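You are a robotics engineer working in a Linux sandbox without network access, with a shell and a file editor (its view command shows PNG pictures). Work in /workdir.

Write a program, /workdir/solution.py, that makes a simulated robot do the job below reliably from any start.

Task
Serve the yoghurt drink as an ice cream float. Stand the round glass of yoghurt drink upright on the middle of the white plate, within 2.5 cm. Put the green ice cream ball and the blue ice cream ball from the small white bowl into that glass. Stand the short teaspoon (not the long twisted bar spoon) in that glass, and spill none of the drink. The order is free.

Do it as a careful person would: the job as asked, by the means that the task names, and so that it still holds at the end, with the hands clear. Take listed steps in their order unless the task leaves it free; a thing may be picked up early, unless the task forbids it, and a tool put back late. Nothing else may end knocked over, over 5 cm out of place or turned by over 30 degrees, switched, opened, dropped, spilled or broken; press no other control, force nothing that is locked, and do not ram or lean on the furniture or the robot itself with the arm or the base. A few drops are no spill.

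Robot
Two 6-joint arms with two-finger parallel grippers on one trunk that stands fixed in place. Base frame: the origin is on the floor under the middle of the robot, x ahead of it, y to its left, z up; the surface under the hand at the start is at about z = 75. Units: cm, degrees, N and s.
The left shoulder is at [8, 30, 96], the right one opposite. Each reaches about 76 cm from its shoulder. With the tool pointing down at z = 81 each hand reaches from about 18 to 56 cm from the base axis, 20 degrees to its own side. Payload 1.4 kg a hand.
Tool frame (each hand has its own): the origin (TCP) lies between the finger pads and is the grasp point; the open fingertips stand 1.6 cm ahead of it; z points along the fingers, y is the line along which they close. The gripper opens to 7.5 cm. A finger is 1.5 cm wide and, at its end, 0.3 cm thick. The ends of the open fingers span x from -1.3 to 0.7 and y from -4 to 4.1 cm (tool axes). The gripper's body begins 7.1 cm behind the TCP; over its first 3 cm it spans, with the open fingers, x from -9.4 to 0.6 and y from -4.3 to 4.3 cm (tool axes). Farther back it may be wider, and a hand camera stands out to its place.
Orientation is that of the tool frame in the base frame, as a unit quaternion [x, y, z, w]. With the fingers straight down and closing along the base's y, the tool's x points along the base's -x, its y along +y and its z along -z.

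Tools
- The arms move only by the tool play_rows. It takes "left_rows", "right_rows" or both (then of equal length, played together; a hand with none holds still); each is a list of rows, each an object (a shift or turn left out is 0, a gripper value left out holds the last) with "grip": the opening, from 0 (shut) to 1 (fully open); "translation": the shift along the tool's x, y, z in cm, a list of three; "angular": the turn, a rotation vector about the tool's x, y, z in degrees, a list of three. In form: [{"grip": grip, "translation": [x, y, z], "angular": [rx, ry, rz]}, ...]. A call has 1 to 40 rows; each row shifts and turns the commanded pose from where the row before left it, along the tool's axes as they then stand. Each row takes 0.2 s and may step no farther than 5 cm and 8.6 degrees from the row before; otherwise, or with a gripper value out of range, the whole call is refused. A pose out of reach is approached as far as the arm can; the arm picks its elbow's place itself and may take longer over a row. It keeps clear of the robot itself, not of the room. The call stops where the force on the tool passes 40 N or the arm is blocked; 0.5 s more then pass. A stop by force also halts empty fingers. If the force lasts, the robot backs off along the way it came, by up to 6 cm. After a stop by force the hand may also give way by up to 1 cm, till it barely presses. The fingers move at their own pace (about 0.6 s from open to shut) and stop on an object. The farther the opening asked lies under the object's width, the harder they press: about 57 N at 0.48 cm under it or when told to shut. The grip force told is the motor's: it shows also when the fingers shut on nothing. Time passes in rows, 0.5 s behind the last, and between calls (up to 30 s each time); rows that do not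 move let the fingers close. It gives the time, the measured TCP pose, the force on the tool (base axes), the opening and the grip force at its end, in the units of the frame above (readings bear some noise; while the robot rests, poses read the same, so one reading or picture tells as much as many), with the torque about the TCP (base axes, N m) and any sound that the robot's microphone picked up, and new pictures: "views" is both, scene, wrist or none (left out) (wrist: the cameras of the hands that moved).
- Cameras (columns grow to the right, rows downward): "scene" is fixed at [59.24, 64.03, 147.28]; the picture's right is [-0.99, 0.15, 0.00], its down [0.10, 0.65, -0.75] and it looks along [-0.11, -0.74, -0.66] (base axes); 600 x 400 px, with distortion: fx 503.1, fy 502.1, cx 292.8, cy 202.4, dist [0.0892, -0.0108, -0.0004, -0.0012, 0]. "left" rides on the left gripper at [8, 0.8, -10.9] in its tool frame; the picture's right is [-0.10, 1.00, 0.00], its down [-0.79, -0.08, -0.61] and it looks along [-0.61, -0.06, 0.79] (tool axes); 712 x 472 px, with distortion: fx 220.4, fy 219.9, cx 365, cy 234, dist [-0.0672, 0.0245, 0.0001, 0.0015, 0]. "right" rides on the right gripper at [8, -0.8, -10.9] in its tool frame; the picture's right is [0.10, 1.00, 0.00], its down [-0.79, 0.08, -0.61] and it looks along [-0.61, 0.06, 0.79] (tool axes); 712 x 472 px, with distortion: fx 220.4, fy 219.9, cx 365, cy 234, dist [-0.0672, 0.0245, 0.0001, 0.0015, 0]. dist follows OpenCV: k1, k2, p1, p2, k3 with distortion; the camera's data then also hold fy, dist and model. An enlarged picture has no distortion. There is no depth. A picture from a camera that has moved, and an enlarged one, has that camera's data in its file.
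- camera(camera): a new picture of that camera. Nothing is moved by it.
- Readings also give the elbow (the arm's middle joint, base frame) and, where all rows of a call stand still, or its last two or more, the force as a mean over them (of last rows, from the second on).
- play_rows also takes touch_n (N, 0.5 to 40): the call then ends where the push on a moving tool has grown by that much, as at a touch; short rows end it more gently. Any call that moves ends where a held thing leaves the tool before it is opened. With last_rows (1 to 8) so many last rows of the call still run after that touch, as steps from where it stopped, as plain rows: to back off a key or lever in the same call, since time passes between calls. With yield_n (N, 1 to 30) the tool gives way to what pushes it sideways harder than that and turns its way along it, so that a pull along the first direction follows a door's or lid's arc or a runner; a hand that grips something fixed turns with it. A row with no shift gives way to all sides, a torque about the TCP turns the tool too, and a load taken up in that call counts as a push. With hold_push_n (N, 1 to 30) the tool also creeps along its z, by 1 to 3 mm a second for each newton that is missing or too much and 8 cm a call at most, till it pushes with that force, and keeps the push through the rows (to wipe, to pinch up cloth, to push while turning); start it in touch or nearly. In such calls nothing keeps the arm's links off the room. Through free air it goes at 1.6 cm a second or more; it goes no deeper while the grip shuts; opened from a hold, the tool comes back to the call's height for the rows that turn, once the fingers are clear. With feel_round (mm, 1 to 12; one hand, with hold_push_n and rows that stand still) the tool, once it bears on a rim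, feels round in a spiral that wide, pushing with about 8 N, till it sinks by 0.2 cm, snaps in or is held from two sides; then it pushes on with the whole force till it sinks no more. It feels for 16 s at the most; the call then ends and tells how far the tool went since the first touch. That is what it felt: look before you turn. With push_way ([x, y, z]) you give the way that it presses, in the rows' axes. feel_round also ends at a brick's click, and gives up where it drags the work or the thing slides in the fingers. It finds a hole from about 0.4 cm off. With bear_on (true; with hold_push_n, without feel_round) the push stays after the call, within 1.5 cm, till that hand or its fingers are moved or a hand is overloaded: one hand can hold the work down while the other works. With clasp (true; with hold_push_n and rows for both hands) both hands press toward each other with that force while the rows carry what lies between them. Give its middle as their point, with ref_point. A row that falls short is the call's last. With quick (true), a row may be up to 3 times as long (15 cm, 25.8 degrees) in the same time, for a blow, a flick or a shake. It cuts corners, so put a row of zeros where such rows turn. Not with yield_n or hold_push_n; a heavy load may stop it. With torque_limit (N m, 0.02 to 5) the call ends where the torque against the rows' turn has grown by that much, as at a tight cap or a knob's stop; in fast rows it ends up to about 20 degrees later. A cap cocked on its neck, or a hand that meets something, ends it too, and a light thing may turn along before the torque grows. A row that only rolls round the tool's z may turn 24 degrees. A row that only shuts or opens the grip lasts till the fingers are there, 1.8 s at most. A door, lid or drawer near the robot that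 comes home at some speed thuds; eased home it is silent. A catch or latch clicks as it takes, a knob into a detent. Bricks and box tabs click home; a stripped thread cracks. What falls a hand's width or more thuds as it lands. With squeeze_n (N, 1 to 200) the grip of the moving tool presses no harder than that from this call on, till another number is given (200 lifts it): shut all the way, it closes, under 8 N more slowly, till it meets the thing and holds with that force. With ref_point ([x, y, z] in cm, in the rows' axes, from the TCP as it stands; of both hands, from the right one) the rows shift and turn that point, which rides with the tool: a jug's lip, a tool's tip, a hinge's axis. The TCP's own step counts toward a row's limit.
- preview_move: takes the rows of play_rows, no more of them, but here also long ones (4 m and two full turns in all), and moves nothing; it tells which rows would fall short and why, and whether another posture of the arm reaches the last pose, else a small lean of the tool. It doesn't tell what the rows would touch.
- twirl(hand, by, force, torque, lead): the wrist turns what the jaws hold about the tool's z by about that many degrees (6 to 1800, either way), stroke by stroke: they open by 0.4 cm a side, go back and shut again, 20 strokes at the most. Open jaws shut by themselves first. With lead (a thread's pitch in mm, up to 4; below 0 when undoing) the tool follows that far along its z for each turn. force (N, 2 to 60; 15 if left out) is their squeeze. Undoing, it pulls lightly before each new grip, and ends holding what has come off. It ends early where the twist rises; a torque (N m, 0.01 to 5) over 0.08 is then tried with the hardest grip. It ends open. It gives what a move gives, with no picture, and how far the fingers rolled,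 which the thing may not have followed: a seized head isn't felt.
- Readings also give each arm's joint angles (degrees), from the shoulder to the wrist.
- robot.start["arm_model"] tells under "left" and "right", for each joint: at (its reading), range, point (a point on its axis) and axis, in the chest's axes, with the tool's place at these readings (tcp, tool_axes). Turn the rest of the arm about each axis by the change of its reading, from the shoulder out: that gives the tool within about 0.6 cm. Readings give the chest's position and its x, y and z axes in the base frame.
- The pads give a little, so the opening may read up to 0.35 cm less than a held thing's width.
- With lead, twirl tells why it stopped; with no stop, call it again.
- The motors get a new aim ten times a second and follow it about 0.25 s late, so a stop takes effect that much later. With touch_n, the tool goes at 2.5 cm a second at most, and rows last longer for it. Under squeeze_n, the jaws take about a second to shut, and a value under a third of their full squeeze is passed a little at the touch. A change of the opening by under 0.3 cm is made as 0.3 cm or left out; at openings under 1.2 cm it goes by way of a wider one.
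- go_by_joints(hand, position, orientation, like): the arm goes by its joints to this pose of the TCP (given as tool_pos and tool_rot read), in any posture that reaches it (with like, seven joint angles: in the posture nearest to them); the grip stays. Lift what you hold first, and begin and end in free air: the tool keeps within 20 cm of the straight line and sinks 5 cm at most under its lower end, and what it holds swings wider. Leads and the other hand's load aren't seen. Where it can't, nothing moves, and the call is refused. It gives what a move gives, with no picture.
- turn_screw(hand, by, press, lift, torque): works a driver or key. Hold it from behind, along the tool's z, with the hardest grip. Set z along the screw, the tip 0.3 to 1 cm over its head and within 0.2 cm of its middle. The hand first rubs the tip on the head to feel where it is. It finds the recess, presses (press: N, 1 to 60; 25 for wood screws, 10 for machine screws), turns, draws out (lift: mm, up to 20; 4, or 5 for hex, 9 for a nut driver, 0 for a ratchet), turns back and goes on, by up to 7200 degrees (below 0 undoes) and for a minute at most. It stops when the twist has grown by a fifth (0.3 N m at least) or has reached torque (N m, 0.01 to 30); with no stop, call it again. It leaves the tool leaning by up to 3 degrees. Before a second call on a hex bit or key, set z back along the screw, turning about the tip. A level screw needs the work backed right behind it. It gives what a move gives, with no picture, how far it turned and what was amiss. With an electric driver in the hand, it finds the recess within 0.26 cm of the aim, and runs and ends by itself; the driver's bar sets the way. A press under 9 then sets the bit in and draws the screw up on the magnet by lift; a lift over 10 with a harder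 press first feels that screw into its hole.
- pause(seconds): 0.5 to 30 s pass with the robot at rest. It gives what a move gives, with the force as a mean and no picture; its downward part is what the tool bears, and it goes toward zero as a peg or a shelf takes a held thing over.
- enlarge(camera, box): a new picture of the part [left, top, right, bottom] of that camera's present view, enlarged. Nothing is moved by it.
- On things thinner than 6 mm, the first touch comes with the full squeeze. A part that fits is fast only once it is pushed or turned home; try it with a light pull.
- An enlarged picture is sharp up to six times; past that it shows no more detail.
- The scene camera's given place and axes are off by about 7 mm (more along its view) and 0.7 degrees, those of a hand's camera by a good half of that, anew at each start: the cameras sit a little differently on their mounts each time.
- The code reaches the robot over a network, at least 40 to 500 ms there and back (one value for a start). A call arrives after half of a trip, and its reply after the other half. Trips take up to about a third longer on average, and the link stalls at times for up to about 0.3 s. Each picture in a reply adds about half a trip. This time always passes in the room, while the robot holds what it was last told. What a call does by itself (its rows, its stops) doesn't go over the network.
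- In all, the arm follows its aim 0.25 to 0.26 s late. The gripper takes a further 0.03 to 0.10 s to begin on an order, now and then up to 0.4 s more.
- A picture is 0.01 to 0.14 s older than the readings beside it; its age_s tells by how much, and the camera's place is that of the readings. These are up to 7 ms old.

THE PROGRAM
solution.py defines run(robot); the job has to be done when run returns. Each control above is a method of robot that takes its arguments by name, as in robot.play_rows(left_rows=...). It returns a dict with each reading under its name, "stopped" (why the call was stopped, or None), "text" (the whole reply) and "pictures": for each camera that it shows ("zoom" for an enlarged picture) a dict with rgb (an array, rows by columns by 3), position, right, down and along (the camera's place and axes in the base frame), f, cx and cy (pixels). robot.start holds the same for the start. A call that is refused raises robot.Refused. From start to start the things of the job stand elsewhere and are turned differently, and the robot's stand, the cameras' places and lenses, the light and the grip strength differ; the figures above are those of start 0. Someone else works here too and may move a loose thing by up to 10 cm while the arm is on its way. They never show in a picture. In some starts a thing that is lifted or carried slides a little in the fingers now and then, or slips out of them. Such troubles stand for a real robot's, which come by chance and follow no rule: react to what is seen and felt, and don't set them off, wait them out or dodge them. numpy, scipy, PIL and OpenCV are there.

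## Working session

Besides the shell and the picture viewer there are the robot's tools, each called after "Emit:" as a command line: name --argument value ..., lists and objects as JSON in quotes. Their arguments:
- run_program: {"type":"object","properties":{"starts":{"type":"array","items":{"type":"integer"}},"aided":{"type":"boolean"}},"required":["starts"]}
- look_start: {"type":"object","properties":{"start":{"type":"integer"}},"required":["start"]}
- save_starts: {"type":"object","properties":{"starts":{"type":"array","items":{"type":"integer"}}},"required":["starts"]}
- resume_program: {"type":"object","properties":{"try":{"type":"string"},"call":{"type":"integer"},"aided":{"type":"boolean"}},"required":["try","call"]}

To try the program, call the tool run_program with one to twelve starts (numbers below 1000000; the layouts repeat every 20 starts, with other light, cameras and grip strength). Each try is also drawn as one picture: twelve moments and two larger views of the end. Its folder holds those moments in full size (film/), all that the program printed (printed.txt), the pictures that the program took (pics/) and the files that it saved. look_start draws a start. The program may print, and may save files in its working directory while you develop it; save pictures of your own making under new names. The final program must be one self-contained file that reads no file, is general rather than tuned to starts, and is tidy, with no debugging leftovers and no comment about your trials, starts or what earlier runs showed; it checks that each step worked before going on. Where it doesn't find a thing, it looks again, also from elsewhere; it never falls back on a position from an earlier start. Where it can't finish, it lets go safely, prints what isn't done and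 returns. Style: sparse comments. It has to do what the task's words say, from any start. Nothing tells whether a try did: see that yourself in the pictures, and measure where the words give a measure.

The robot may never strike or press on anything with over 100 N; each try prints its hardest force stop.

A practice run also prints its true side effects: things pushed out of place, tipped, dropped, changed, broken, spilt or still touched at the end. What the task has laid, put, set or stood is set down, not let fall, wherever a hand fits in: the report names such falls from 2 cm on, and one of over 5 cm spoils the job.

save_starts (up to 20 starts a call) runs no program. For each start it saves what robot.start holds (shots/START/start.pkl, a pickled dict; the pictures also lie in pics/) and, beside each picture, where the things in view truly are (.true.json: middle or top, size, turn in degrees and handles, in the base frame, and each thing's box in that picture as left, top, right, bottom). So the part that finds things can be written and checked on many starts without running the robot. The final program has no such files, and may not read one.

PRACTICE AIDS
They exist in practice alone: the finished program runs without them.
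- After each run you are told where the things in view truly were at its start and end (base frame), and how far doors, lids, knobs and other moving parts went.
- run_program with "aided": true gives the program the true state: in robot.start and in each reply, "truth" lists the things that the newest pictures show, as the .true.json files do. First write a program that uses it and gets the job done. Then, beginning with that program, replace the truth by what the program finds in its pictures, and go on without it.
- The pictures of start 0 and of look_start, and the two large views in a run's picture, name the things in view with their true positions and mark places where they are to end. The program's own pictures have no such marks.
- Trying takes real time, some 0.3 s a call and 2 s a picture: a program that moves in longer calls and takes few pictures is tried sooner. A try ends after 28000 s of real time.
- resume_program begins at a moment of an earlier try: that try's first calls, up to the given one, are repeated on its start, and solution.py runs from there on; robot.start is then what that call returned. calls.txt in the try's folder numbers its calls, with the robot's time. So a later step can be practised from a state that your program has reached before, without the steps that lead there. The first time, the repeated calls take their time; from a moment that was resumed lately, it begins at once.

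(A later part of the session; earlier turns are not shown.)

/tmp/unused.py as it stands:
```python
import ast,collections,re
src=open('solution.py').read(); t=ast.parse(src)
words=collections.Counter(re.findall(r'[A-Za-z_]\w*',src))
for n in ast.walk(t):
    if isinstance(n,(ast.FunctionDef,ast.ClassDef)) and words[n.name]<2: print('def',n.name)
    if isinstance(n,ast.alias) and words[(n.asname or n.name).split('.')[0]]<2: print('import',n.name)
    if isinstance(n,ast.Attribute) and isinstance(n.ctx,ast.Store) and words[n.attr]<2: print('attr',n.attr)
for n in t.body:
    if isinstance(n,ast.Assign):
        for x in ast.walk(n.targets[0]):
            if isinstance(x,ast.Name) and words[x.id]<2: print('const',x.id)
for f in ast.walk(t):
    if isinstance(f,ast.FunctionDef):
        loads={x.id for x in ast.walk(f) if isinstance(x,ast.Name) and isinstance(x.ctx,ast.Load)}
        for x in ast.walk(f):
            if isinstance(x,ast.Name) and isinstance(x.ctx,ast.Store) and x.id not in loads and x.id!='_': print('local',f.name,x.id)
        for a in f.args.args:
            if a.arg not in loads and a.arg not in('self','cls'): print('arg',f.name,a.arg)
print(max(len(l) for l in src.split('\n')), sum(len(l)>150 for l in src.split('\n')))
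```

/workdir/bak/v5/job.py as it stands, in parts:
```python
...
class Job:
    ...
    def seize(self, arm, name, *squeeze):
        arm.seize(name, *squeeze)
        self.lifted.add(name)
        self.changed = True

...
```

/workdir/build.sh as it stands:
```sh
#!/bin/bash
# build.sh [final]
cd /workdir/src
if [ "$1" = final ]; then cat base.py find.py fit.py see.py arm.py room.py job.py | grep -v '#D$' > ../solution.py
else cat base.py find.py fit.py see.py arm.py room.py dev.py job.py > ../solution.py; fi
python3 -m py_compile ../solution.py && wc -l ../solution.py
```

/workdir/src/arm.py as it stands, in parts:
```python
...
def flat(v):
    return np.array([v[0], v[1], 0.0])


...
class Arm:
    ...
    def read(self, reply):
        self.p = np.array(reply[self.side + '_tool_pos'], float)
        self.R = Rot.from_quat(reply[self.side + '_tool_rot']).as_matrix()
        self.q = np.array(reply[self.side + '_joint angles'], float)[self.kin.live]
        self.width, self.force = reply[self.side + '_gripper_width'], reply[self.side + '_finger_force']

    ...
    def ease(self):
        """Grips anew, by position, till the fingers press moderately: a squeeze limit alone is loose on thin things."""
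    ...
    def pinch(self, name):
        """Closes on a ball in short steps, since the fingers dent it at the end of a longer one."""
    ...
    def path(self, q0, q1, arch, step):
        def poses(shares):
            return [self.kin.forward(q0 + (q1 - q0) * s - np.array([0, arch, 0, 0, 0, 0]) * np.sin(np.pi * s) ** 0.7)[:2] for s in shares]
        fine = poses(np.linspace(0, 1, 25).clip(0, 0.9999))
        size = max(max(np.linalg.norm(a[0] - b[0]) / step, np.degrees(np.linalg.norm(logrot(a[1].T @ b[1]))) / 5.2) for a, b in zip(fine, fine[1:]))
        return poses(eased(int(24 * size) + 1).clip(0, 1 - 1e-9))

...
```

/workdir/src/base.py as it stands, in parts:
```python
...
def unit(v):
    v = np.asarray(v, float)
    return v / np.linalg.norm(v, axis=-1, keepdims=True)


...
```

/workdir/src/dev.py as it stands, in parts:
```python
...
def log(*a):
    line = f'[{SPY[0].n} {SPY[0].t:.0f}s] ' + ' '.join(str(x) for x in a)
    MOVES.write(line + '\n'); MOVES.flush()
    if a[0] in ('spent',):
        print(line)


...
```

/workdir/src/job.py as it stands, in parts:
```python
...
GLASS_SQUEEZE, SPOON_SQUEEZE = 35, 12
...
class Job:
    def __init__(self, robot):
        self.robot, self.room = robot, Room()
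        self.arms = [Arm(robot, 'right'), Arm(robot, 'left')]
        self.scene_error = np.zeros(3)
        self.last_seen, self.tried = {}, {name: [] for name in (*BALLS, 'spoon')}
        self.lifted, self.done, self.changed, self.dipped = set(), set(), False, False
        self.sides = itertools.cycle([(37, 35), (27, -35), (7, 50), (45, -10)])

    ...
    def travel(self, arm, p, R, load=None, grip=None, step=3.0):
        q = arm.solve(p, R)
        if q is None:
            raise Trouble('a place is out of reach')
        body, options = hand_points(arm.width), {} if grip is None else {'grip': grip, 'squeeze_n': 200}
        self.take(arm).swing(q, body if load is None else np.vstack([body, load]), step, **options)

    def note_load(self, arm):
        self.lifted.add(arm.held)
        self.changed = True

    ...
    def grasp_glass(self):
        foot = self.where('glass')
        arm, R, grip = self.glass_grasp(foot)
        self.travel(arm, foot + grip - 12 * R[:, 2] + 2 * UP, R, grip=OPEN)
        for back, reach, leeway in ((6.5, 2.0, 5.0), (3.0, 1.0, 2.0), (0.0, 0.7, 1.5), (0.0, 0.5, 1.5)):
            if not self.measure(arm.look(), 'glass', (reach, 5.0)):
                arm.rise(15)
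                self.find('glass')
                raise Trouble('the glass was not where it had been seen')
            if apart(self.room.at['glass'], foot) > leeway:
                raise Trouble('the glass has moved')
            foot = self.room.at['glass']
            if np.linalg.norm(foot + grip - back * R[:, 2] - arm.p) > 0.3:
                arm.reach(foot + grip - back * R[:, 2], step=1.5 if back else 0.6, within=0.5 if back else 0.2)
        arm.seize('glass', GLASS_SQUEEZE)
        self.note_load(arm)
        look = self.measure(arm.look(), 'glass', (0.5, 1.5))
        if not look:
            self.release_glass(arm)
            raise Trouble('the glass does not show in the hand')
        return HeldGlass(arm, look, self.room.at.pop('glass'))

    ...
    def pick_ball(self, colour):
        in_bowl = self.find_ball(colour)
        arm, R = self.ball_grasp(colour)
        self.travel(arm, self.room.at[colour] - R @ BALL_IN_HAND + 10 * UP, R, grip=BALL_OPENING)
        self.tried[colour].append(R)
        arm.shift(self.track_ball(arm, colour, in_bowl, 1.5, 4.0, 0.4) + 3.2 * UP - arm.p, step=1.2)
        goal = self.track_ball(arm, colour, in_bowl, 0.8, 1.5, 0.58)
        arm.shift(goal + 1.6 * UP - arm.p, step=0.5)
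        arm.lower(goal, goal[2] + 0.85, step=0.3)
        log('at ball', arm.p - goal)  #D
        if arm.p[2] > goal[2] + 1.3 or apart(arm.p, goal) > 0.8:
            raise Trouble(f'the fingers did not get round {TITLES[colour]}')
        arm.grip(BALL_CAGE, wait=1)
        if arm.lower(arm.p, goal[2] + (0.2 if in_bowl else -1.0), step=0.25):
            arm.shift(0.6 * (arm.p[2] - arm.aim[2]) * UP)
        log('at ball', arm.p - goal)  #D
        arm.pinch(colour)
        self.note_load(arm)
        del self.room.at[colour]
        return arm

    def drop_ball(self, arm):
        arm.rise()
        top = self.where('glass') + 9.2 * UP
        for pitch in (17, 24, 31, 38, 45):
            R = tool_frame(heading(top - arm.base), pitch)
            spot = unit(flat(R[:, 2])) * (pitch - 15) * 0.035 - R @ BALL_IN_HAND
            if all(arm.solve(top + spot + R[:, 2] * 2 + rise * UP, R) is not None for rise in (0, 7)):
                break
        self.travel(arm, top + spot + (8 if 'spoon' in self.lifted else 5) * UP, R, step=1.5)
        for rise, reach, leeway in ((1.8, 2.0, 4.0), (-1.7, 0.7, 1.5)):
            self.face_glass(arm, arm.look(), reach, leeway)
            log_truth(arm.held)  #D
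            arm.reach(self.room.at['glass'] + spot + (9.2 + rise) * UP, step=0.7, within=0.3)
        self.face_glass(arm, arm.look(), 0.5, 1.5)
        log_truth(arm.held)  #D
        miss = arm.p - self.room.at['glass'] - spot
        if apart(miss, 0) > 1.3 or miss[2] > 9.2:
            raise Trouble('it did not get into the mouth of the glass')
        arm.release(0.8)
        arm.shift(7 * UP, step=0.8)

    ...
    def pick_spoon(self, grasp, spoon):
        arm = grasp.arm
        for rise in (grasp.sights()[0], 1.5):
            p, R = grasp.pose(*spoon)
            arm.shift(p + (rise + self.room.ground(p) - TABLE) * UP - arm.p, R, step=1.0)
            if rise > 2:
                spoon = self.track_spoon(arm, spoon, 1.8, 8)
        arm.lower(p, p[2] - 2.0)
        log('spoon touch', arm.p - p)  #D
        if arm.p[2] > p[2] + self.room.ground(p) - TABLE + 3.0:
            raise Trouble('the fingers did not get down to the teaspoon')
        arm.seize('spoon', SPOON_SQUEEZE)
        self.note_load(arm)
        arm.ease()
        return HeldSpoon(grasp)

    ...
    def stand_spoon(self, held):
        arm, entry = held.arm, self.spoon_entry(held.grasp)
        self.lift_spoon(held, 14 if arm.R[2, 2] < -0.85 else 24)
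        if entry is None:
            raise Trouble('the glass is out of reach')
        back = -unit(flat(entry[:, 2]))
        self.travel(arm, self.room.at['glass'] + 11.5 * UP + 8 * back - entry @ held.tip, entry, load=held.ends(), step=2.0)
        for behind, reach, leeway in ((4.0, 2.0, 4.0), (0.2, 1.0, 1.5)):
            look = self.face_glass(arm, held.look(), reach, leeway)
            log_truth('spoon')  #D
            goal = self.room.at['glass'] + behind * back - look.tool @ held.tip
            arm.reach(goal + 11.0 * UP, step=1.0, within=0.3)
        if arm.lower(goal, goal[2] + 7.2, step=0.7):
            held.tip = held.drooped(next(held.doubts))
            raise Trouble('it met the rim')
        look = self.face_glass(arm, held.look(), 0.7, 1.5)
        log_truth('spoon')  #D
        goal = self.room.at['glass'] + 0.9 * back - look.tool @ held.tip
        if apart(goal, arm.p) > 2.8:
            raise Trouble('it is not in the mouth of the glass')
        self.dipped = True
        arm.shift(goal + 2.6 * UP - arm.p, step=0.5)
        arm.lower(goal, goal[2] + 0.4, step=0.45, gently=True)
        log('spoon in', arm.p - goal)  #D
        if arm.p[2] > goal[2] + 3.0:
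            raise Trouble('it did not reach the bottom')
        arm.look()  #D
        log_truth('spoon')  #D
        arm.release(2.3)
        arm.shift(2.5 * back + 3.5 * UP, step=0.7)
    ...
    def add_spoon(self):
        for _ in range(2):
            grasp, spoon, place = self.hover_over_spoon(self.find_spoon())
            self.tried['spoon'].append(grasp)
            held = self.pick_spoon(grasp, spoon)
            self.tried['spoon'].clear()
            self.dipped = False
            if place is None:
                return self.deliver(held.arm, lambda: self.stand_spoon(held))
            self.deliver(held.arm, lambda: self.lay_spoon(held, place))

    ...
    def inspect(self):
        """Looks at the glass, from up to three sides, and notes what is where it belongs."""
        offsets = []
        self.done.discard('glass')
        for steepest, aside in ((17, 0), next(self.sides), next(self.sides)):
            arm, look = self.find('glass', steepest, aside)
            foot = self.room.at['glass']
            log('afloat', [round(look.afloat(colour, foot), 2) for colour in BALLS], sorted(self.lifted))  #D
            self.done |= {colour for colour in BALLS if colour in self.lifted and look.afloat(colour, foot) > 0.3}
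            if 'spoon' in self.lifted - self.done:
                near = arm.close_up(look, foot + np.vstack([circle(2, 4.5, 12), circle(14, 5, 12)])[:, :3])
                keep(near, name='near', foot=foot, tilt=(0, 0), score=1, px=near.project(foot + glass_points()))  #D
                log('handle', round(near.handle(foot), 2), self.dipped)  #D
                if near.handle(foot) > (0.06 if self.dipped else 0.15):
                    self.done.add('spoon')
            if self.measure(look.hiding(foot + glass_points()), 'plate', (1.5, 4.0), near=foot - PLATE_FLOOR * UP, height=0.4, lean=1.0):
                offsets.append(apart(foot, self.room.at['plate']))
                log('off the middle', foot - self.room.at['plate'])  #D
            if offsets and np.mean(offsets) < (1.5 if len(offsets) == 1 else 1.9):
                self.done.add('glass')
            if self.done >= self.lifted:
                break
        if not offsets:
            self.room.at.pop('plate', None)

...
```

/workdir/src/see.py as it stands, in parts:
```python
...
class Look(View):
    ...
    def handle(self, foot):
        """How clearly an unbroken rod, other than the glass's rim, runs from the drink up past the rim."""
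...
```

View /tmp/a.png

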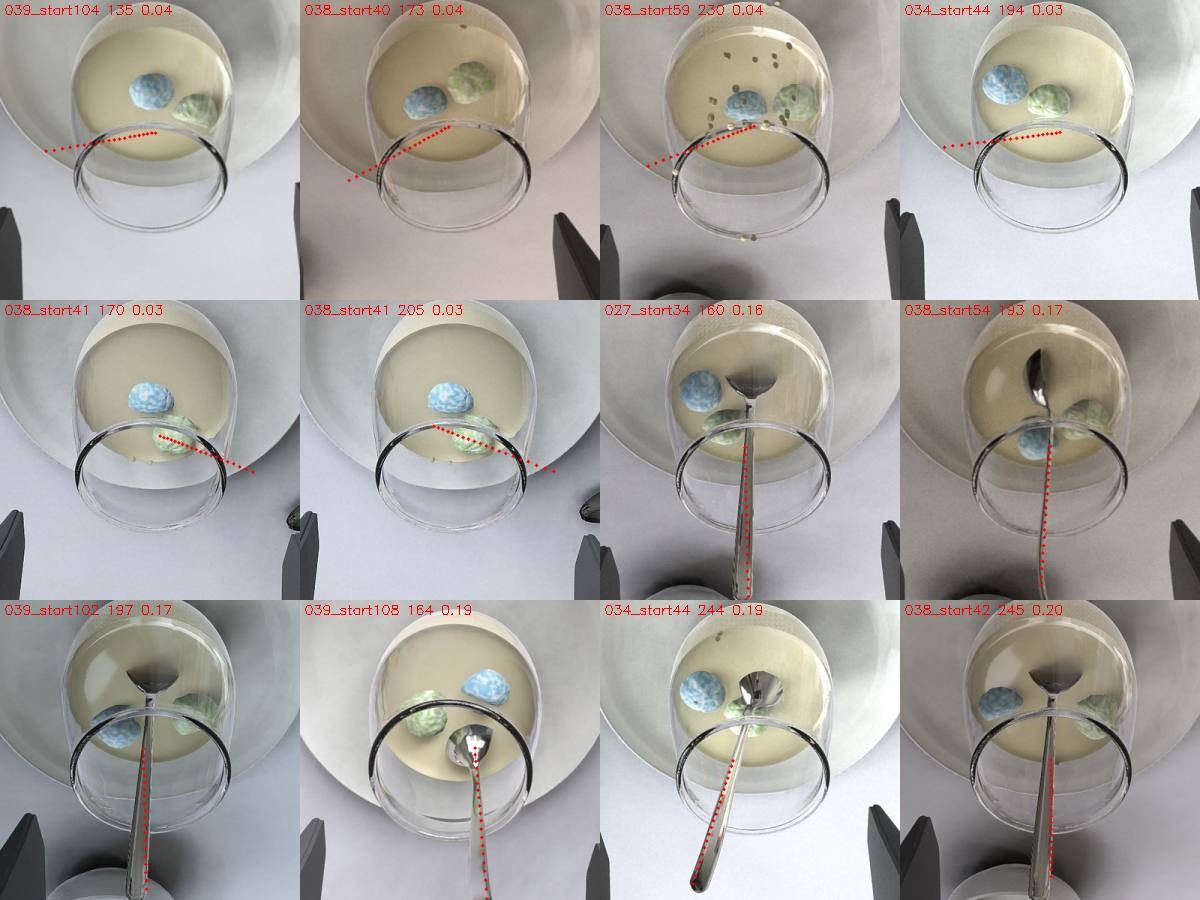

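```bash
cd /workdir; cat > tools/ed.py <<'E'
def sub(path, pairs):
    s=open(path).read()
    for a,b in pairs:
        assert s.count(a)==1,(a,s.count(a))
        s=s.replace(a,b)
    open(path,'w').write(s)
E
python3 - <<'E'
import sys; sys.path.insert(0,'tools')
from ed import sub
sub('src/job.py',[
("self.lifted, self.done, self.changed, self.dipped = set(), set(), False, False","self.brought, self.done, self.changed = set(), set(), False"),
("""    def note_load(self, arm):
        self.lifted.add(arm.held)
""","""    def bring(self, arm):
        \"\"\"Only from here on may the hand's load end up in its place.\"\"\"
        self.brought.add(arm.held)
"""),
("""        arm.seize('glass', GLASS_SQUEEZE)
        self.note_load(arm)""","""        arm.seize('glass', GLASS_SQUEEZE)
        self.bring(arm)"""),
("""        arm.pinch(colour)
        self.note_load(arm)
""","""        arm.pinch(colour)
"""),
("""        self.travel(arm, top + spot + (8""","""        self.bring(arm)
        self.travel(arm, top + spot + (8"""),
("""        self.note_load(arm)
        arm.ease()""","""        arm.ease()"""),
("""        back = -unit(flat(entry[:, 2]))
        self.travel""","""        back = -unit(flat(entry[:, 2]))
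        self.bring(arm)
        self.travel"""),
("        self.dipped = True\n",""),
("            self.dipped = False\n",""),
("log('handle', round(near.handle(foot), 2), self.dipped)","log('handle', round(near.handle(foot), 2))"),
("(0.06 if self.dipped else 0.15)","0.08"),
])
s=open('src/job.py').read().replace('self.lifted','self.brought'); open('src/job.py','w').write(s)
E
./build.sh; grep -n "brought\|changed" src/job.py | cut -c1-160
```

```text
1688 ../solution.py
115:        self.brought, self.done, self.changed = set(), set(), False
133:        self.brought.add(arm.held)
134:        self.changed = True
198:                p[2] = max(p[2], TABLE + max(height, 22 if arm.held == 'spoon' else 18.5 if 'spoon' in self.brought else 0))
506:        self.travel(arm, top + spot + (8 if 'spoon' in self.brought else 5) * UP, R, step=1.5)
698:            log('afloat', [round(look.afloat(colour, foot), 2) for colour in BALLS], sorted(self.brought))  #D
699:            self.done |= {colour for colour in BALLS if colour in self.brought and look.afloat(colour, foot) > 0.3}
700:            if 'spoon' in self.brought - self.done:
711:            if self.done >= self.brought:
725:                cost, self.changed = 3, bool(self.brought)
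744:            if self.changed:
746:                self.changed = False
```

```bash
cd /workdir; ./build.sh final; python3 /tmp/unused.py; mkdir -p bak/v8; cp src/{base,find,fit,see,arm,room,dev,job}.py bak/v8/; cp solution.py bak/v8/final.py
```

```text
1575 ../solution.py
arg plate_outline eye
arg bowl_outline eye
151 1
```

Emit:
run_program --starts '[104,110,111,112,113,114,115,116,117,118,119]' --aided false

```text
start 104: the program ran to its end; ended at 300 s after 155 calls; force stops 0; side effects: none; picture: runs/040_start104/film.png
truly, at the start (base frame, cm): round glass middle [70.2, -5.9, 79.6], turned -90.0 degrees; side plate middle [44.4, -6.0, 76.0], turned 84.0 degrees; green ice cream ball middle [33.0, -26.0, 76.7], turned -90.0 degrees; blue ice cream ball middle [35.0, -22.0, 76.7], turned -90.0 degrees; teaspoon middle [25.3, 13.3, 75.7], turned -161.0 degrees; glass top [70.2, -5.9, 75.4], turned -90.0 degrees; mug middle [42.0, 34.5, 79.7], turned 110.0 degrees; small bowl middle [34.0, -24.0, 77.3], turned -90.0 degrees; tall glass middle [44.0, 45.0, 82.5], turned -90.0 degrees; paper straw middle [42.3, 53.1, 85.8], turned -84.0 degrees; paper straw middle [43.5, 53.5, 85.8], turned -50.0 degrees; paper straw middle [44.3, 54.1, 85.8], turned -37.0 degrees; paper straw middle [44.7, 54.8, 85.8], turned -26.0 degrees; paper straw middle [39.5, 58.0, 85.8], turned 145.0 degrees; paper straw middle [45.0, 55.7, 85.8], turned -14.0 degrees; paper straw middle [40.2, 58.6, 85.8], turned 134.0 degrees
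truly, at the end (base frame, cm): round glass middle [44.3, -6.4, 80.2], turned -90.0 degrees; side plate middle [44.4, -6.0, 76.0], turned 84.0 degrees; green ice cream ball middle [43.5, -8.4, 78.6], turned -123.0 degrees; blue ice cream ball middle [46.7, -6.3, 78.6], turned -20.0 degrees; teaspoon middle [44.7, -7.1, 82.0], turned 129.0 degrees; glass top [44.3, -6.4, 76.0], turned -90.0 degrees; pint glass middle [42.0, 56.1, 82.5], turned -90.0 degrees; tall glass middle [44.0, 45.0, 82.5], turned -90.0 degrees; bar spoon middle [38.0, -50.0, 75.4], turned -90.0 degrees; mug middle [42.0, 34.5, 79.7], turned 110.0 degrees; small bowl middle [34.0, -24.0, 77.3], turned -90.0 degrees; milk carton middle [58.5, 55.0, 86.6], turned -78.0 degrees; kitchen scale middle [47.5, 69.5, 75.9], turned -90.0 degrees
truly, parts that move: window handle turns from 0 (shut) to 90 (open) degrees: 0 at the start, 0 to 0 on the way, 0 at the end

start 110: the program ran to its end; ended at 311 s after 193 calls; force stops 0; side effects: none; picture: runs/040_start110/film.png
truly, at the start (base frame, cm): round glass middle [70.2, 4.1, 79.6], turned -90.0 degrees; side plate middle [25.4, 2.5, 76.0], turned 179.0 degrees; green ice cream ball middle [33.0, -16.0, 76.7], turned -90.0 degrees; blue ice cream ball middle [35.0, -12.0, 76.7], turned -90.0 degrees; teaspoon middle [44.6, 27.1, 75.7], turned 165.0 degrees; glass top [70.2, 4.1, 75.4], turned -90.0 degrees; small bowl middle [34.0, -14.0, 77.3], turned -90.0 degrees; mug middle [42.0, 44.5, 79.7], turned 110.0 degrees; bar spoon middle [38.0, -40.0, 75.4], turned -90.0 degrees
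truly, at the end (base frame, cm): round glass middle [24.8, 2.7, 80.2], turned -158.0 degrees; side plate middle [25.4, 2.5, 76.0], turned 179.0 degrees; green ice cream ball middle [24.2, 5.2, 78.6], turned 160.0 degrees; blue ice cream ball middle [26.5, 0.9, 78.6], turned -71.0 degrees; teaspoon middle [24.9, 1.9, 82.0], turned 97.0 degrees; tall glass middle [44.0, 55.0, 82.5], turned -90.0 degrees; mug middle [42.0, 44.5, 79.7], turned 110.0 degrees; pint glass middle [42.0, 66.1, 82.5], turned -90.0 degrees; bar spoon middle [38.0, -40.0, 75.4], turned -90.0 degrees; window handle middle [9.6, -69.9, 128.7], turned to 0.0 degrees (shut 0.0, open 90.0); lid middle [58.5, 65.0, 98.1], turned -78.0 degrees; milk carton middle [58.5, 65.0, 86.6], turned -78.0 degrees; opened yoghurt bottle middle [56.5, 35.0, 79.9], turned 80.0 degrees
truly, parts that move: syrup pump slides from 0 (shut) to 13 (open) mm: -0 at the start, -0 to -0 on the way, -0 at the end; window handle turns from 0 (shut) to 90 (open) degrees: 0 at the start, 0 to 0 on the way, 0 at the end; kitchen scale tare button slides from 0 (shut) to 2 (open) mm: -0 at the start, -0 to -0 on the way, -0 at the end; cold key of the frother slides from 0 (shut) to 2 (open) mm: -0 at the start, -0 to -0 on the way, -0 at the end

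start 111: the program ran to its end; ended at 394 s after 236 calls; force stops 0; side effects: none; picture: runs/040_start111/film.png
truly, at the start (base frame, cm): round glass middle [70.2, -10.9, 79.6], turned -90.0 degrees; side plate middle [34.0, -10.0, 76.0], turned -90.0 degrees; green ice cream ball middle [33.0, -31.0, 76.7], turned -90.0 degrees; blue ice cream ball middle [35.0, -27.0, 76.7], turned -90.0 degrees; teaspoon middle [21.8, -1.6, 75.7], turned -85.0 degrees; small bowl middle [34.0, -29.0, 77.3], turned -90.0 degrees; mug middle [42.0, 29.5, 79.7], turned 110.0 degrees; paper straw middle [42.3, 48.1, 85.8], turned -84.0 degrees; tall glass middle [44.0, 40.0, 82.5], turned -90.0 degrees; paper straw middle [43.5, 48.5, 85.8], turned -50.0 degrees; paper straw middle [44.3, 49.1, 85.8], turned -37.0 degrees; paper straw middle [44.7, 49.8, 85.8], turned -26.0 degrees; paper straw middle [39.5, 53.0, 85.8], turned 145.0 degrees; paper straw middle [45.0, 50.7, 85.8], turned -14.0 degrees; paper straw middle [40.2, 53.6, 85.8], turned 134.0 degrees; paper straw middle [44.8, 52.1, 85.8], turned 15.0 degrees
truly, at the end (base frame, cm): round glass middle [33.5, -9.8, 80.2], turned -61.0 degrees; side plate middle [34.0, -10.0, 76.0], turned -90.0 degrees; green ice cream ball middle [34.0, -12.2, 78.6], turned -124.0 degrees; teaspoon middle [33.9, -10.5, 82.0], turned 117.0 degrees; glass top [33.5, -9.8, 76.0], turned -61.0 degrees; bar spoon middle [38.0, -55.0, 75.4], turned -90.0 degrees; small bowl middle [34.1, -28.8, 77.3], turned -88.0 degrees; mug middle [42.0, 29.5, 79.7], turned 110.0 degrees
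truly, parts that move: kitchen scale tare button slides from 0 (shut) to 2 (open) mm: -0 at the start, -0 to -0 on the way, -0 at the end
the teaspoon is not there yet: the right arm halted: stopped in row 5 (right hand): the held thing left the tool; the commanded pose is now the measured one
the teaspoon is not there yet: the left arm halted: stopped in row 6 (left hand): the held thing left the tool; the commanded pose is now the measured one

start 112: the program ran to its end; ended at 462 s after 243 calls; force stops 0; side effects: none; picture: runs/040_start112/film.png
truly, at the start (base frame, cm): round glass middle [70.2, 4.1, 79.6], turned -90.0 degrees; side plate middle [26.4, 7.6, 76.0], turned -98.0 degrees; green ice cream ball middle [33.0, -16.0, 76.7], turned -90.0 degrees; blue ice cream ball middle [35.0, -12.0, 76.7], turned -90.0 degrees; teaspoon middle [33.2, 24.2, 75.7], turned -142.0 degrees; glass top [70.2, 4.1, 75.4], turned -90.0 degrees; bar spoon middle [38.0, -40.0, 75.4], turned -90.0 degrees; small bowl middle [34.0, -14.0, 77.3], turned -90.0 degrees; crumpled foil lid middle [67.1, -21.1, 75.4], turned -88.0 degrees; sealed ice cream pouch middle [72.2, -35.0, 76.3]; coaster middle [65.5, -50.5, 75.3], turned -70.0 degrees; squeezed yoghurt bottle middle [78.2, -18.8, 76.9], turned 170.0 degrees; mug middle [42.0, 44.5, 79.7], turned 110.0 degrees
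truly, at the end (base frame, cm): round glass middle [26.4, 7.1, 80.2], turned -136.0 degrees; side plate middle [26.4, 7.6, 76.0], turned -98.0 degrees; green ice cream ball middle [28.7, 6.7, 78.6], turned -33.0 degrees; teaspoon middle [26.6, 6.3, 82.0], turned 96.0 degrees; mug middle [42.0, 44.5, 79.7], turned 110.0 degrees; bar spoon middle [38.0, -40.0, 75.4], turned -90.0 degrees; window handle middle [9.6, -69.9, 128.7], turned to 0.0 degrees (shut 0.0, open 90.0); opened yoghurt bottle middle [56.5, 35.0, 79.9], turned 80.0 degrees
truly, parts that move: window handle turns from 0 (shut) to 90 (open) degrees: 0 at the start, 0 to 0 on the way, 0 at the end; syrup pump slides from 0 (shut) to 13 (open) mm: -0 at the start, -0 to -0 on the way, -0 at the end; cold key of the frother slides from 0 (shut) to 2 (open) mm: -0 at the start, -0 to -0 on the way, -0 at the end
the glass is not there yet: the left arm halted: stopped in row 6 (left hand): the held thing left the tool; the commanded pose is now the measured one
the teaspoon is not there yet: the left arm halted: stopped in row 11 (left hand): the held thing left the tool; the commanded pose is now the measured one
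trying again: the left hand met something
trying again: the left hand met something
trying again: the teaspoon is not where it was

start 113: the program ran to its end; ended at 343 s after 203 calls; force stops 0; side effects: none; picture: runs/040_start113/film.png
truly, at the start (base frame, cm): round glass middle [70.2, 4.1, 79.6], turned -90.0 degrees; side plate middle [33.0, 7.6, 76.0], turned 86.0 degrees; green ice cream ball middle [33.0, -16.0, 76.7], turned -90.0 degrees; blue ice cream ball middle [35.0, -12.0, 76.7], turned -90.0 degrees; teaspoon middle [38.5, 32.0, 75.7], turned 165.0 degrees; glass top [70.2, 4.1, 75.4], turned -90.0 degrees; small bowl middle [34.0, -14.0, 77.3], turned -90.0 degrees; mug middle [42.0, 44.5, 79.7], turned 110.0 degrees; bar spoon middle [38.0, -40.0, 75.4], turned -90.0 degrees
truly, at the end (base frame, cm): round glass middle [32.8, 8.0, 80.2], turned -115.0 degrees; side plate middle [33.0, 7.6, 76.0], turned 86.0 degrees; green ice cream ball middle [33.1, 6.0, 78.6], turned -131.0 degrees; teaspoon middle [33.3, 7.2, 82.1], turned 158.0 degrees; paper straw middle [42.2, 63.1, 85.8], turned -84.0 degrees; paper straw middle [39.5, 68.0, 85.8], turned 145.0 degrees; paper straw middle [43.5, 63.5, 85.8], turned -50.0 degrees; paper straw middle [40.2, 68.6, 85.8], turned 134.0 degrees; paper straw middle [44.2, 64.1, 85.8], turned -37.0 degrees; paper straw middle [44.7, 64.9, 85.8], turned -26.0 degrees; tall glass middle [44.0, 55.0, 82.5], turned -90.0 degrees; paper straw middle [45.0, 65.7, 85.8], turned -14.0 degrees; pint glass middle [41.9, 66.1, 82.5], turned -90.0 degrees; mug middle [42.0, 44.5, 79.7], turned 110.0 degrees; bar spoon middle [38.0, -40.0, 75.4], turned -90.0 degrees; window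 handle middle [9.6, -69.9, 128.7], turned to 0.0 degrees (shut 0.0, open 90.0)
truly, parts that move: window handle turns from 0 (shut) to 90 (open) degrees: 0 at the start, 0 to 0 on the way, 0 at the end; syrup pump slides from 0 (shut) to 13 (open) mm: -0 at the start, -0 to -0 on the way, -0 at the end; cold key of the frother slides from 0 (shut) to 2 (open) mm: -0 at the start, -0 to -0 on the way, -0 at the end

start 114: the program ran to its end; ended at 262 s after 145 calls; force stops 1, the hardest at 40 N; side effects: none; picture: runs/040_start114/film.png
truly, at the start (base frame, cm): round glass middle [70.2, -10.9, 79.6], turned -90.0 degrees; side plate middle [27.4, -4.3, 76.0], turned 16.0 degrees; green ice cream ball middle [33.0, -31.0, 76.7], turned -90.0 degrees; blue ice cream ball middle [35.0, -27.0, 76.7], turned -90.0 degrees; teaspoon middle [24.2, 15.3, 75.7], turned -152.0 degrees; glass top [70.2, -10.9, 75.4], turned -90.0 degrees; mug middle [42.0, 29.5, 79.7], turned 110.0 degrees; paper straw middle [42.3, 48.1, 85.8], turned -84.0 degrees; tall glass middle [44.0, 40.0, 82.5], turned -90.0 degrees; paper straw middle [43.5, 48.5, 85.8], turned -50.0 degrees; small bowl middle [34.0, -29.0, 77.3], turned -90.0 degrees; paper straw middle [44.3, 49.1, 85.8], turned -37.0 degrees; paper straw middle [44.7, 49.8, 85.8], turned -26.0 degrees; paper straw middle [39.5, 53.0, 85.8], turned 145.0 degrees; paper straw middle [45.0, 50.7, 85.8], turned -14.0 degrees; paper straw middle [40.2, 53.6, 85.8], turned 134.0 degrees
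truly, at the end (base frame, cm): round glass middle [27.5, -4.4, 80.2], turned -26.0 degrees; side plate middle [27.4, -4.3, 76.0], turned 16.0 degrees; green ice cream ball middle [33.0, -31.0, 76.7], turned -90.0 degrees; blue ice cream ball middle [35.0, -27.0, 76.7], turned -90.0 degrees; teaspoon middle [27.6, -5.3, 82.0], turned 112.0 degrees; paper straw middle [40.2, 48.6, 85.8], turned -172.0 degrees; paper straw middle [40.7, 49.9, 85.2], turned -173.0 degrees; paper straw middle [40.8, 49.3, 85.4], turned -171.0 degrees; paper straw middle [41.4, 49.9, 85.3], turned -155.0 degrees; paper straw middle [41.9, 50.3, 85.5], turned -137.0 degrees; paper straw middle [42.4, 52.5, 85.2], turned 58.0 degrees; paper straw middle [43.7, 52.6, 85.5], turned -6.0 degrees; paper straw middle [44.4, 52.0, 85.7], turned -7.0 degrees; pint glass middle [41.9, 51.1, 82.5], turned -90.0 degrees; bar spoon middle [38.0, -55.0, 75.4], turned -90.0 degrees; tall glass middle [44.0, 40.0, 82.5], turned -90.0 degrees
truly, parts that move: blender speed dial turns from 0 (shut) to 120 (open) degrees: 0 at the start, 0 to 0 on the way, 0 at the end; hot key of the frother slides from 0 (shut) to 2 (open) mm: -0 at the start, -0 to -0 on the way, -0 at the end; kitchen scale tare button slides from 0 (shut) to 2 (open) mm: -0 at the start, -0 to -0 on the way, -0 at the end; cold key of the frother slides from 0 (shut) to 2 (open) mm: -0 at the start, -0 to -0 on the way, -0 at the end; window handle turns from 0 (shut) to 90 (open) degrees: 0 at the start, 0 to 0 on the way, 0 at the end
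trying again: the left arm halted: stopped in row 13 (left hand): the force on the tool passed its limit at 40 N (the readings are from after the stop); the commanded pose is now the measured one
trying again: the left hand met something
trying again: the left hand met something
trying again: the left hand met something
trying again: the left hand met something
trying again: the left hand met something
trying again: the left hand met something
trying again: the left hand met something
trying again: the left hand met something
trying again: the left hand met something
trying again: the left hand met something
trying again: the left hand met something
trying again: the left hand met something
trying again: the left hand met something
not done: the green ball is not seen in the glass
not done: the blue ball is not seen in the glass

start 115: the program ran to its end; ended at 451 s after 235 calls; force stops 0; side effects: none; picture: runs/040_start115/film.png
truly, at the start (base frame, cm): round glass middle [70.2, 4.1, 79.6], turned -90.0 degrees; side plate middle [37.6, 4.3, 76.0], turned 179.0 degrees; green ice cream ball middle [33.0, -16.0, 76.7], turned -90.0 degrees; blue ice cream ball middle [35.0, -12.0, 76.7], turned -90.0 degrees; teaspoon middle [29.4, 31.4, 75.7], turned 9.0 degrees; glass top [70.2, 4.1, 75.4], turned -90.0 degrees; bar spoon middle [38.0, -40.0, 75.4], turned -90.0 degrees; small bowl middle [34.0, -14.0, 77.3], turned -90.0 degrees; crumpled foil lid middle [67.1, -21.1, 75.4], turned -88.0 degrees; sealed ice cream pouch middle [72.2, -35.0, 76.3]; coaster middle [65.5, -50.5, 75.3], turned -70.0 degrees; squeezed yoghurt bottle middle [78.2, -18.8, 76.9], turned 170.0 degrees; mug middle [42.0, 44.5, 79.7], turned 110.0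 degrees; coaster middle [77.5, -50.5, 75.3], turned -90.0 degrees
truly, at the end (base frame, cm): round glass middle [38.2, 4.2, 80.2], turned -106.0 degrees; side plate middle [37.6, 4.3, 76.0], turned 179.0 degrees; green ice cream ball middle [38.2, 1.8, 78.6], turned 152.0 degrees; blue ice cream ball middle [40.1, 4.2, 78.6], turned -78.0 degrees; teaspoon middle [39.0, 3.6, 81.9], turned 143.0 degrees; paper straw middle [42.2, 63.1, 85.8], turned -84.0 degrees; paper straw middle [39.5, 68.0, 85.8], turned 145.0 degrees; paper straw middle [43.5, 63.5, 85.8], turned -50.0 degrees; paper straw middle [40.2, 68.6, 85.8], turned 134.0 degrees; paper straw middle [44.2, 64.1, 85.8], turned -37.0 degrees; tall glass middle [44.0, 55.0, 82.5], turned -90.0 degrees; paper straw middle [44.7, 64.9, 85.8], turned -26.0 degrees; mug middle [42.0, 44.5, 79.7], turned 110.0 degrees; paper straw middle [45.0, 65.7, 85.8], turned -14.0 degrees; paper straw middle [44.8, 67.1, 85.8], turned 15.0 degrees; paper straw middle [44.2, 68.2, 85.8], turned 48.0 degrees
truly, parts that move: syrup pump slides from 0 (shut) to 13 (open) mm: -0 at the start, -0 to -0 on the way, -0 at the end; window handle turns from 0 (shut) to 90 (open) degrees: 0 at the start, 0 to 0 on the way, 0 at the end
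the glass is not there yet: the left arm halted: stopped in row 6 (left hand): the held thing left the tool; the commanded pose is now the measured one
the teaspoon is not there yet: the left arm halted: stopped in row 2 (left hand): the held thing left the tool; the commanded pose is now the measured one

start 116: the program ran to its end; ended at 335 s after 170 calls; force stops 0; side effects: none; picture: runs/040_start116/film.png
truly, at the start (base frame, cm): round glass middle [70.2, -0.9, 79.6], turned -90.0 degrees; side plate middle [41.2, 2.1, 76.0], turned -13.0 degrees; green ice cream ball middle [33.0, -21.0, 76.7], turned -90.0 degrees; blue ice cream ball middle [35.0, -17.0, 76.7], turned -90.0 degrees; teaspoon middle [27.1, 23.3, 75.7], turned 58.0 degrees; glass top [70.2, -0.9, 75.4], turned -90.0 degrees; small bowl middle [34.0, -19.0, 77.3], turned -90.0 degrees; mug middle [42.0, 39.5, 79.7], turned 110.0 degrees; opened yoghurt bottle middle [56.5, 30.0, 79.9], turned 80.0 degrees
truly, at the end (base frame, cm): round glass middle [41.3, 2.2, 80.2], turned -82.0 degrees; side plate middle [41.2, 2.1, 76.0], turned -13.0 degrees; green ice cream ball middle [43.7, 2.6, 78.6], turned -102.0 degrees; blue ice cream ball middle [40.7, -0.2, 78.6], turned -82.0 degrees; teaspoon middle [42.1, 1.8, 82.0], turned 127.0 degrees; bar spoon middle [38.0, -45.0, 75.4], turned -90.0 degrees; mug middle [42.0, 39.5, 79.7], turned 110.0 degrees; small bowl middle [34.0, -19.0, 77.3], turned -90.0 degrees
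truly, parts that move: window handle turns from 0 (shut) to 90 (open) degrees: 0 at the start, 0 to 0 on the way, 0 at the end
trying again: the teaspoon is not where it was

start 117: the program ran to its end; ended at 444 s after 251 calls; force stops 0; side effects: none; picture: runs/040_start117/film.png
truly, at the start (base frame, cm): round glass middle [70.2, 4.1, 79.6], turned -90.0 degrees; side plate middle [31.0, 3.1, 76.0], turned 80.0 degrees; green ice cream ball middle [33.0, -16.0, 76.7], turned -90.0 degrees; blue ice cream ball middle [35.0, -12.0, 76.7], turned -90.0 degrees; teaspoon middle [31.3, 25.1, 75.7], turned -70.0 degrees; glass top [70.2, 4.1, 75.4], turned -90.0 degrees; small bowl middle [34.0, -14.0, 77.3], turned -90.0 degrees; mug middle [42.0, 44.5, 79.7], turned 110.0 degrees; paper straw middle [42.2, 63.1, 85.8], turned -84.0 degrees; tall glass middle [44.0, 55.0, 82.5], turned -90.0 degrees; paper straw middle [43.5, 63.5, 85.8], turned -50.0 degrees; paper straw middle [44.2, 64.1, 85.8], turned -37.0 degrees; paper straw middle [39.5, 68.0, 85.8], turned 145.0 degrees; paper straw middle [44.7, 64.9, 85.8], turned -26.0 degrees; paper straw middle [40.2, 68.6, 85.8], turned 134.0 degrees; paper straw middle [44.8, 67.1, 85.8], turned 15.0 degrees
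truly, at the end (base frame, cm): round glass middle [31.1, 2.6, 80.2], turned -143.0 degrees; side plate middle [31.0, 3.1, 76.0], turned 80.0 degrees; green ice cream ball middle [33.4, 3.5, 78.6], turned -95.0 degrees; blue ice cream ball middle [29.9, 1.8, 78.6], turned -70.0 degrees; teaspoon middle [32.1, 1.8, 82.3], turned 112.0 degrees; bar spoon middle [38.0, -40.0, 75.4], turned -90.0 degrees; opened yoghurt bottle middle [56.5, 35.0, 79.9], turned 80.0 degrees
truly, parts that move: window handle turns from 0 (shut) to 90 (open) degrees: 0 at the start, 0 to 0 on the way, 0 at the end; kitchen scale tare button slides from 0 (shut) to 2 (open) mm: -0 at the start, -0 to -0 on the way, -0 at the end; cold key of the frother slides from 0 (shut) to 2 (open) mm: -0 at the start, -0 to -0 on the way, -0 at the end
trying again: the blue ball was missed
trying again: the blue ball was missed
trying again: the blue ball was missed
trying again: the blue ball was missed

start 118: the program ran to its end; ended at 334 s after 193 calls; force stops 0; side effects: none; picture: runs/040_start118/film.png
truly, at the start (base frame, cm): round glass middle [70.2, -5.9, 79.6], turned -90.0 degrees; side plate middle [34.0, -5.0, 76.0], turned -90.0 degrees; green ice cream ball middle [33.0, -26.0, 76.7], turned -90.0 degrees; blue ice cream ball middle [35.0, -22.0, 76.7], turned -90.0 degrees; teaspoon middle [44.1, 17.1, 75.7], turned -156.0 degrees; glass top [70.2, -5.9, 75.4], turned -90.0 degrees; mug middle [42.0, 34.5, 79.7], turned 110.0 degrees; small bowl middle [34.0, -24.0, 77.3], turned -90.0 degrees; tall glass middle [44.0, 45.0, 82.5], turned -90.0 degrees; paper straw middle [42.2, 53.1, 85.8], turned -84.0 degrees; paper straw middle [43.5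, 53.5, 85.8], turned -50.0 degrees; paper straw middle [44.2, 54.1, 85.8], turned -37.0 degrees; paper straw middle [44.7, 54.9, 85.8], turned -26.0 degrees; paper straw middle [39.5, 58.0, 85.8], turned 145.0 degrees; paper straw middle [45.0, 55.7, 85.8], turned -14.0 degrees; paper straw middle [40.2, 58.6, 85.8], turned 134.0 degrees
truly, at the end (base frame, cm): round glass middle [33.4, -4.8, 80.2], turned -59.0 degrees; side plate middle [34.0, -5.0, 76.0], turned -90.0 degrees; green ice cream ball middle [32.5, -7.1, 78.6], turned -109.0 degrees; blue ice cream ball middle [35.7, -5.5, 78.6], turned 155.0 degrees; teaspoon middle [33.9, -5.5, 82.0], turned 123.0 degrees; paper straw middle [39.5, 58.0, 85.8], turned 145.0 degrees; paper straw middle [40.2, 58.6, 85.8], turned 134.0 degrees; paper straw middle [42.2, 53.1, 85.8], turned -84.0 degrees; paper straw middle [43.5, 53.5, 85.8], turned -50.0 degrees; paper straw middle [44.2, 54.1, 85.8], turned -37.0 degrees; paper straw middle [44.7, 54.9, 85.8], turned -26.0 degrees; paper straw middle [45.0, 55.7, 85.8], turned -14.0 degrees; pint glass middle [41.9, 56.1, 82.5], turned -90.0 degrees; tall glass middle [44.0, 45.0, 82.5], turned -90.0 degrees; bar spoon middle [38.0, -50.0, 75.4], turned -90.0 degrees; mug middle [42.0, 34.5, 79.7], turned 110.0 degrees
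truly, parts that move: syrup pump slides from 0 (shut) to 13 (open) mm: -0 at the start, -0 to -0 on the way, -0 at the end; cold key of the frother slides from 0 (shut) to 2 (open) mm: -0 at the start, -0 to -0 on the way, -0 at the end; window handle turns from 0 (shut) to 90 (open) degrees: 0 at the start, 0 to 0 on the way, 0 at the end

start 119: the program ran to its end; ended at 404 s after 206 calls; force stops 0; side effects: none; picture: runs/040_start119/film.png
truly, at the start (base frame, cm): round glass middle [70.2, -5.9, 79.6], turned -90.0 degrees; side plate middle [25.7, -0.1, 76.0], turned -87.0 degrees; green ice cream ball middle [33.0, -26.0, 76.7], turned -90.0 degrees; blue ice cream ball middle [35.0, -22.0, 76.7], turned -90.0 degrees; teaspoon middle [46.3, 7.4, 75.7], turned -173.0 degrees; glass top [70.2, -5.9, 75.4], turned -90.0 degrees; mug middle [42.0, 34.5, 79.7], turned 110.0 degrees; small bowl middle [34.0, -24.0, 77.3], turned -90.0 degrees; tall glass middle [44.0, 45.0, 82.5], turned -90.0 degrees; paper straw middle [42.3, 53.1, 85.8], turned -84.0 degrees; paper straw middle [43.5, 53.5, 85.8], turned -50.0 degrees; paper straw middle [44.3, 54.1, 85.8], turned -37.0 degrees; paper straw middle [44.7, 54.8, 85.8], turned -26.0 degrees; paper straw middle [39.5, 58.0, 85.8], turned 145.0 degrees; paper straw middle [45.0, 55.7, 85.8], turned -14.0 degrees; paper straw middle [40.2, 58.6, 85.8], turned 134.0 degrees
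truly, at the end (base frame, cm): round glass middle [25.7, -0.1, 80.2], turned -30.0 degrees; side plate middle [25.7, -0.1, 76.0], turned -87.0 degrees; blue ice cream ball middle [26.5, -2.1, 78.6], turned 79.0 degrees; teaspoon middle [26.2, -0.8, 82.0], turned 104.0 degrees; paper straw middle [39.5, 58.0, 85.8], turned 145.0 degrees; paper straw middle [40.2, 58.6, 85.8], turned 134.0 degrees; paper straw middle [42.3, 53.1, 85.8], turned -84.0 degrees; paper straw middle [43.5, 53.5, 85.8], turned -50.0 degrees; paper straw middle [44.3, 54.1, 85.8], turned -37.0 degrees; paper straw middle [44.7, 54.8, 85.8], turned -26.0 degrees; paper straw middle [45.0, 55.7, 85.8], turned -14.0 degrees; pint glass middle [42.0, 56.1, 82.5], turned -90.0 degrees; tall glass middle [44.0, 45.0, 82.5], turned -90.0 degrees; bar spoon middle [38.0, -50.0, 75.4], turned -90.0 degrees; mug middle [42.0, 34.5, 79.7], turned 110.0 degrees; lid middle [58.5, 55.0, 98.1], turned -78.0 degrees
truly, parts that move: window handle turns from 0 (shut) to 90 (open) degrees: 0 at the start, 0 to 0 on the way, 0 at the end; syrup pump slides from 0 (shut) to 13 (open) mm: -0 at the start, -0 to -0 on the way, -0 at the end; cold key of the frother slides from 0 (shut) to 2 (open) mm: -0 at the start, -0 to -0 on the way, -0 at the end
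```

View /workdir/runs/040_start114/film.png

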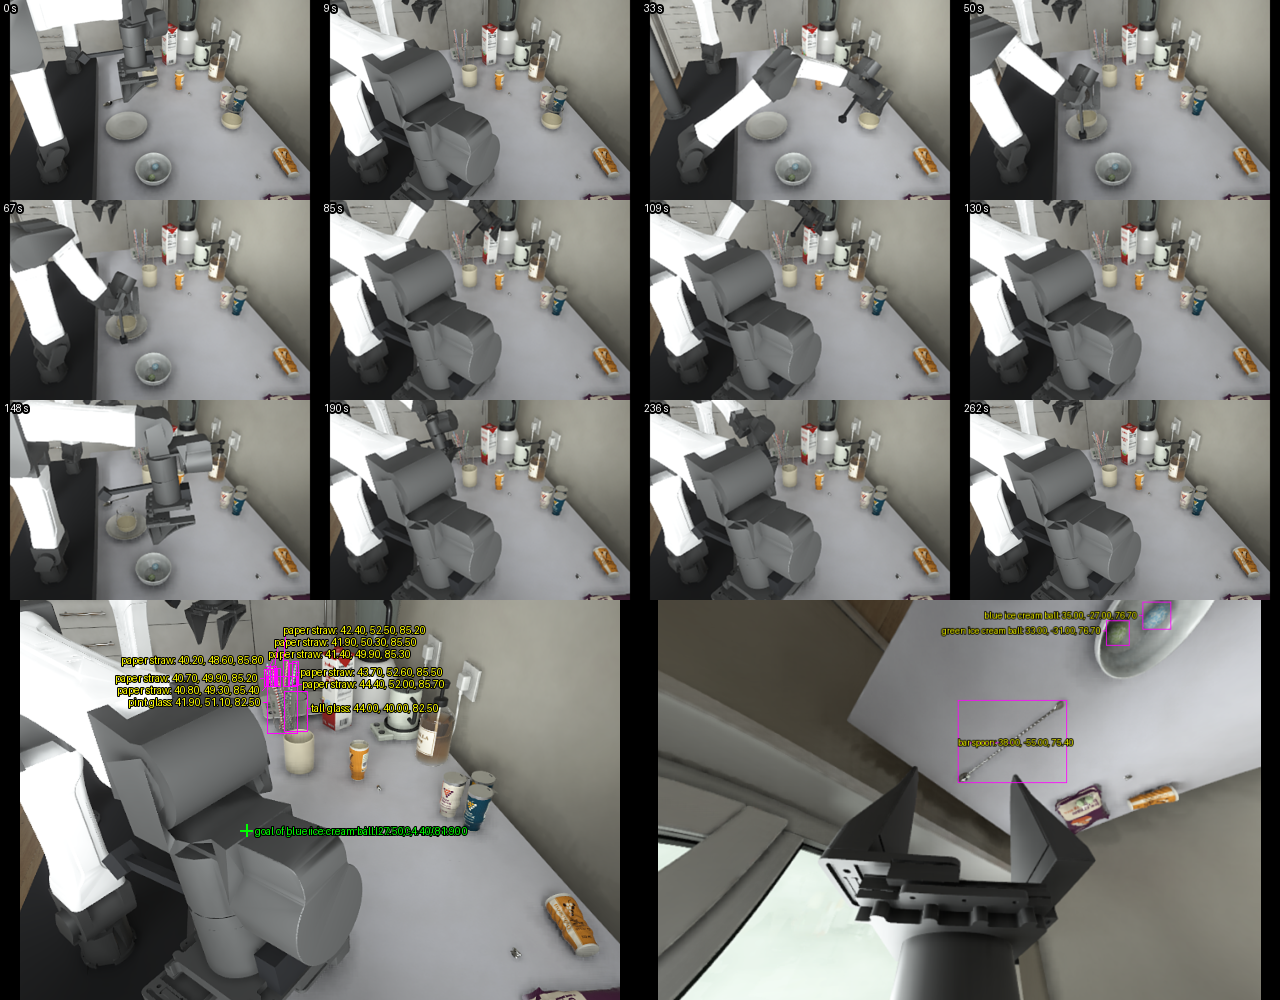

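```bash
cd /workdir; sed -n 36,75p runs/040_start114/calls.txt | tr '\n' ';'; ./build.sh
```

```text
36 53.7 s play_rows;37 54.8 s play_rows;38 55.8 s play_rows;39 57.0 s play_rows;40 58.1 s play_rows;41 59.1 s play_rows;42 60.1 s play_rows;43 61.1 s play_rows;44 62.2 s play_rows;45 63.2 s play_rows;46 64.2 s play_rows;47 66.7 s play_rows;48 68.3 s play_rows;49 69.7 s play_rows;50 72.5 s play_rows;51 72.6 s camera;52 75.7 s play_rows;53 80.3 s play_rows;54 82.1 s play_rows;55 85.4 s play_rows;56 87.0 s pause;57 88.3 s play_rows;58 89.7 s play_rows;59 91.0 s play_rows;60 92.6 s play_rows;61 94.0 s play_rows;62 95.6 s play_rows;63 96.8 s play_rows;64 98.4 s play_rows;65 99.8 s play_rows;66 101.4 s play_rows;67 102.6 s play_rows;68 104.2 s play_rows;69 105.7 s play_rows;70 107.3 s play_rows;71 108.5 s play_rows;72 110.2 s play_rows;73 111.4 s play_rows;74 113.3 s play_rows;75 114.5 s play_rows;1688 ../solution.py
```

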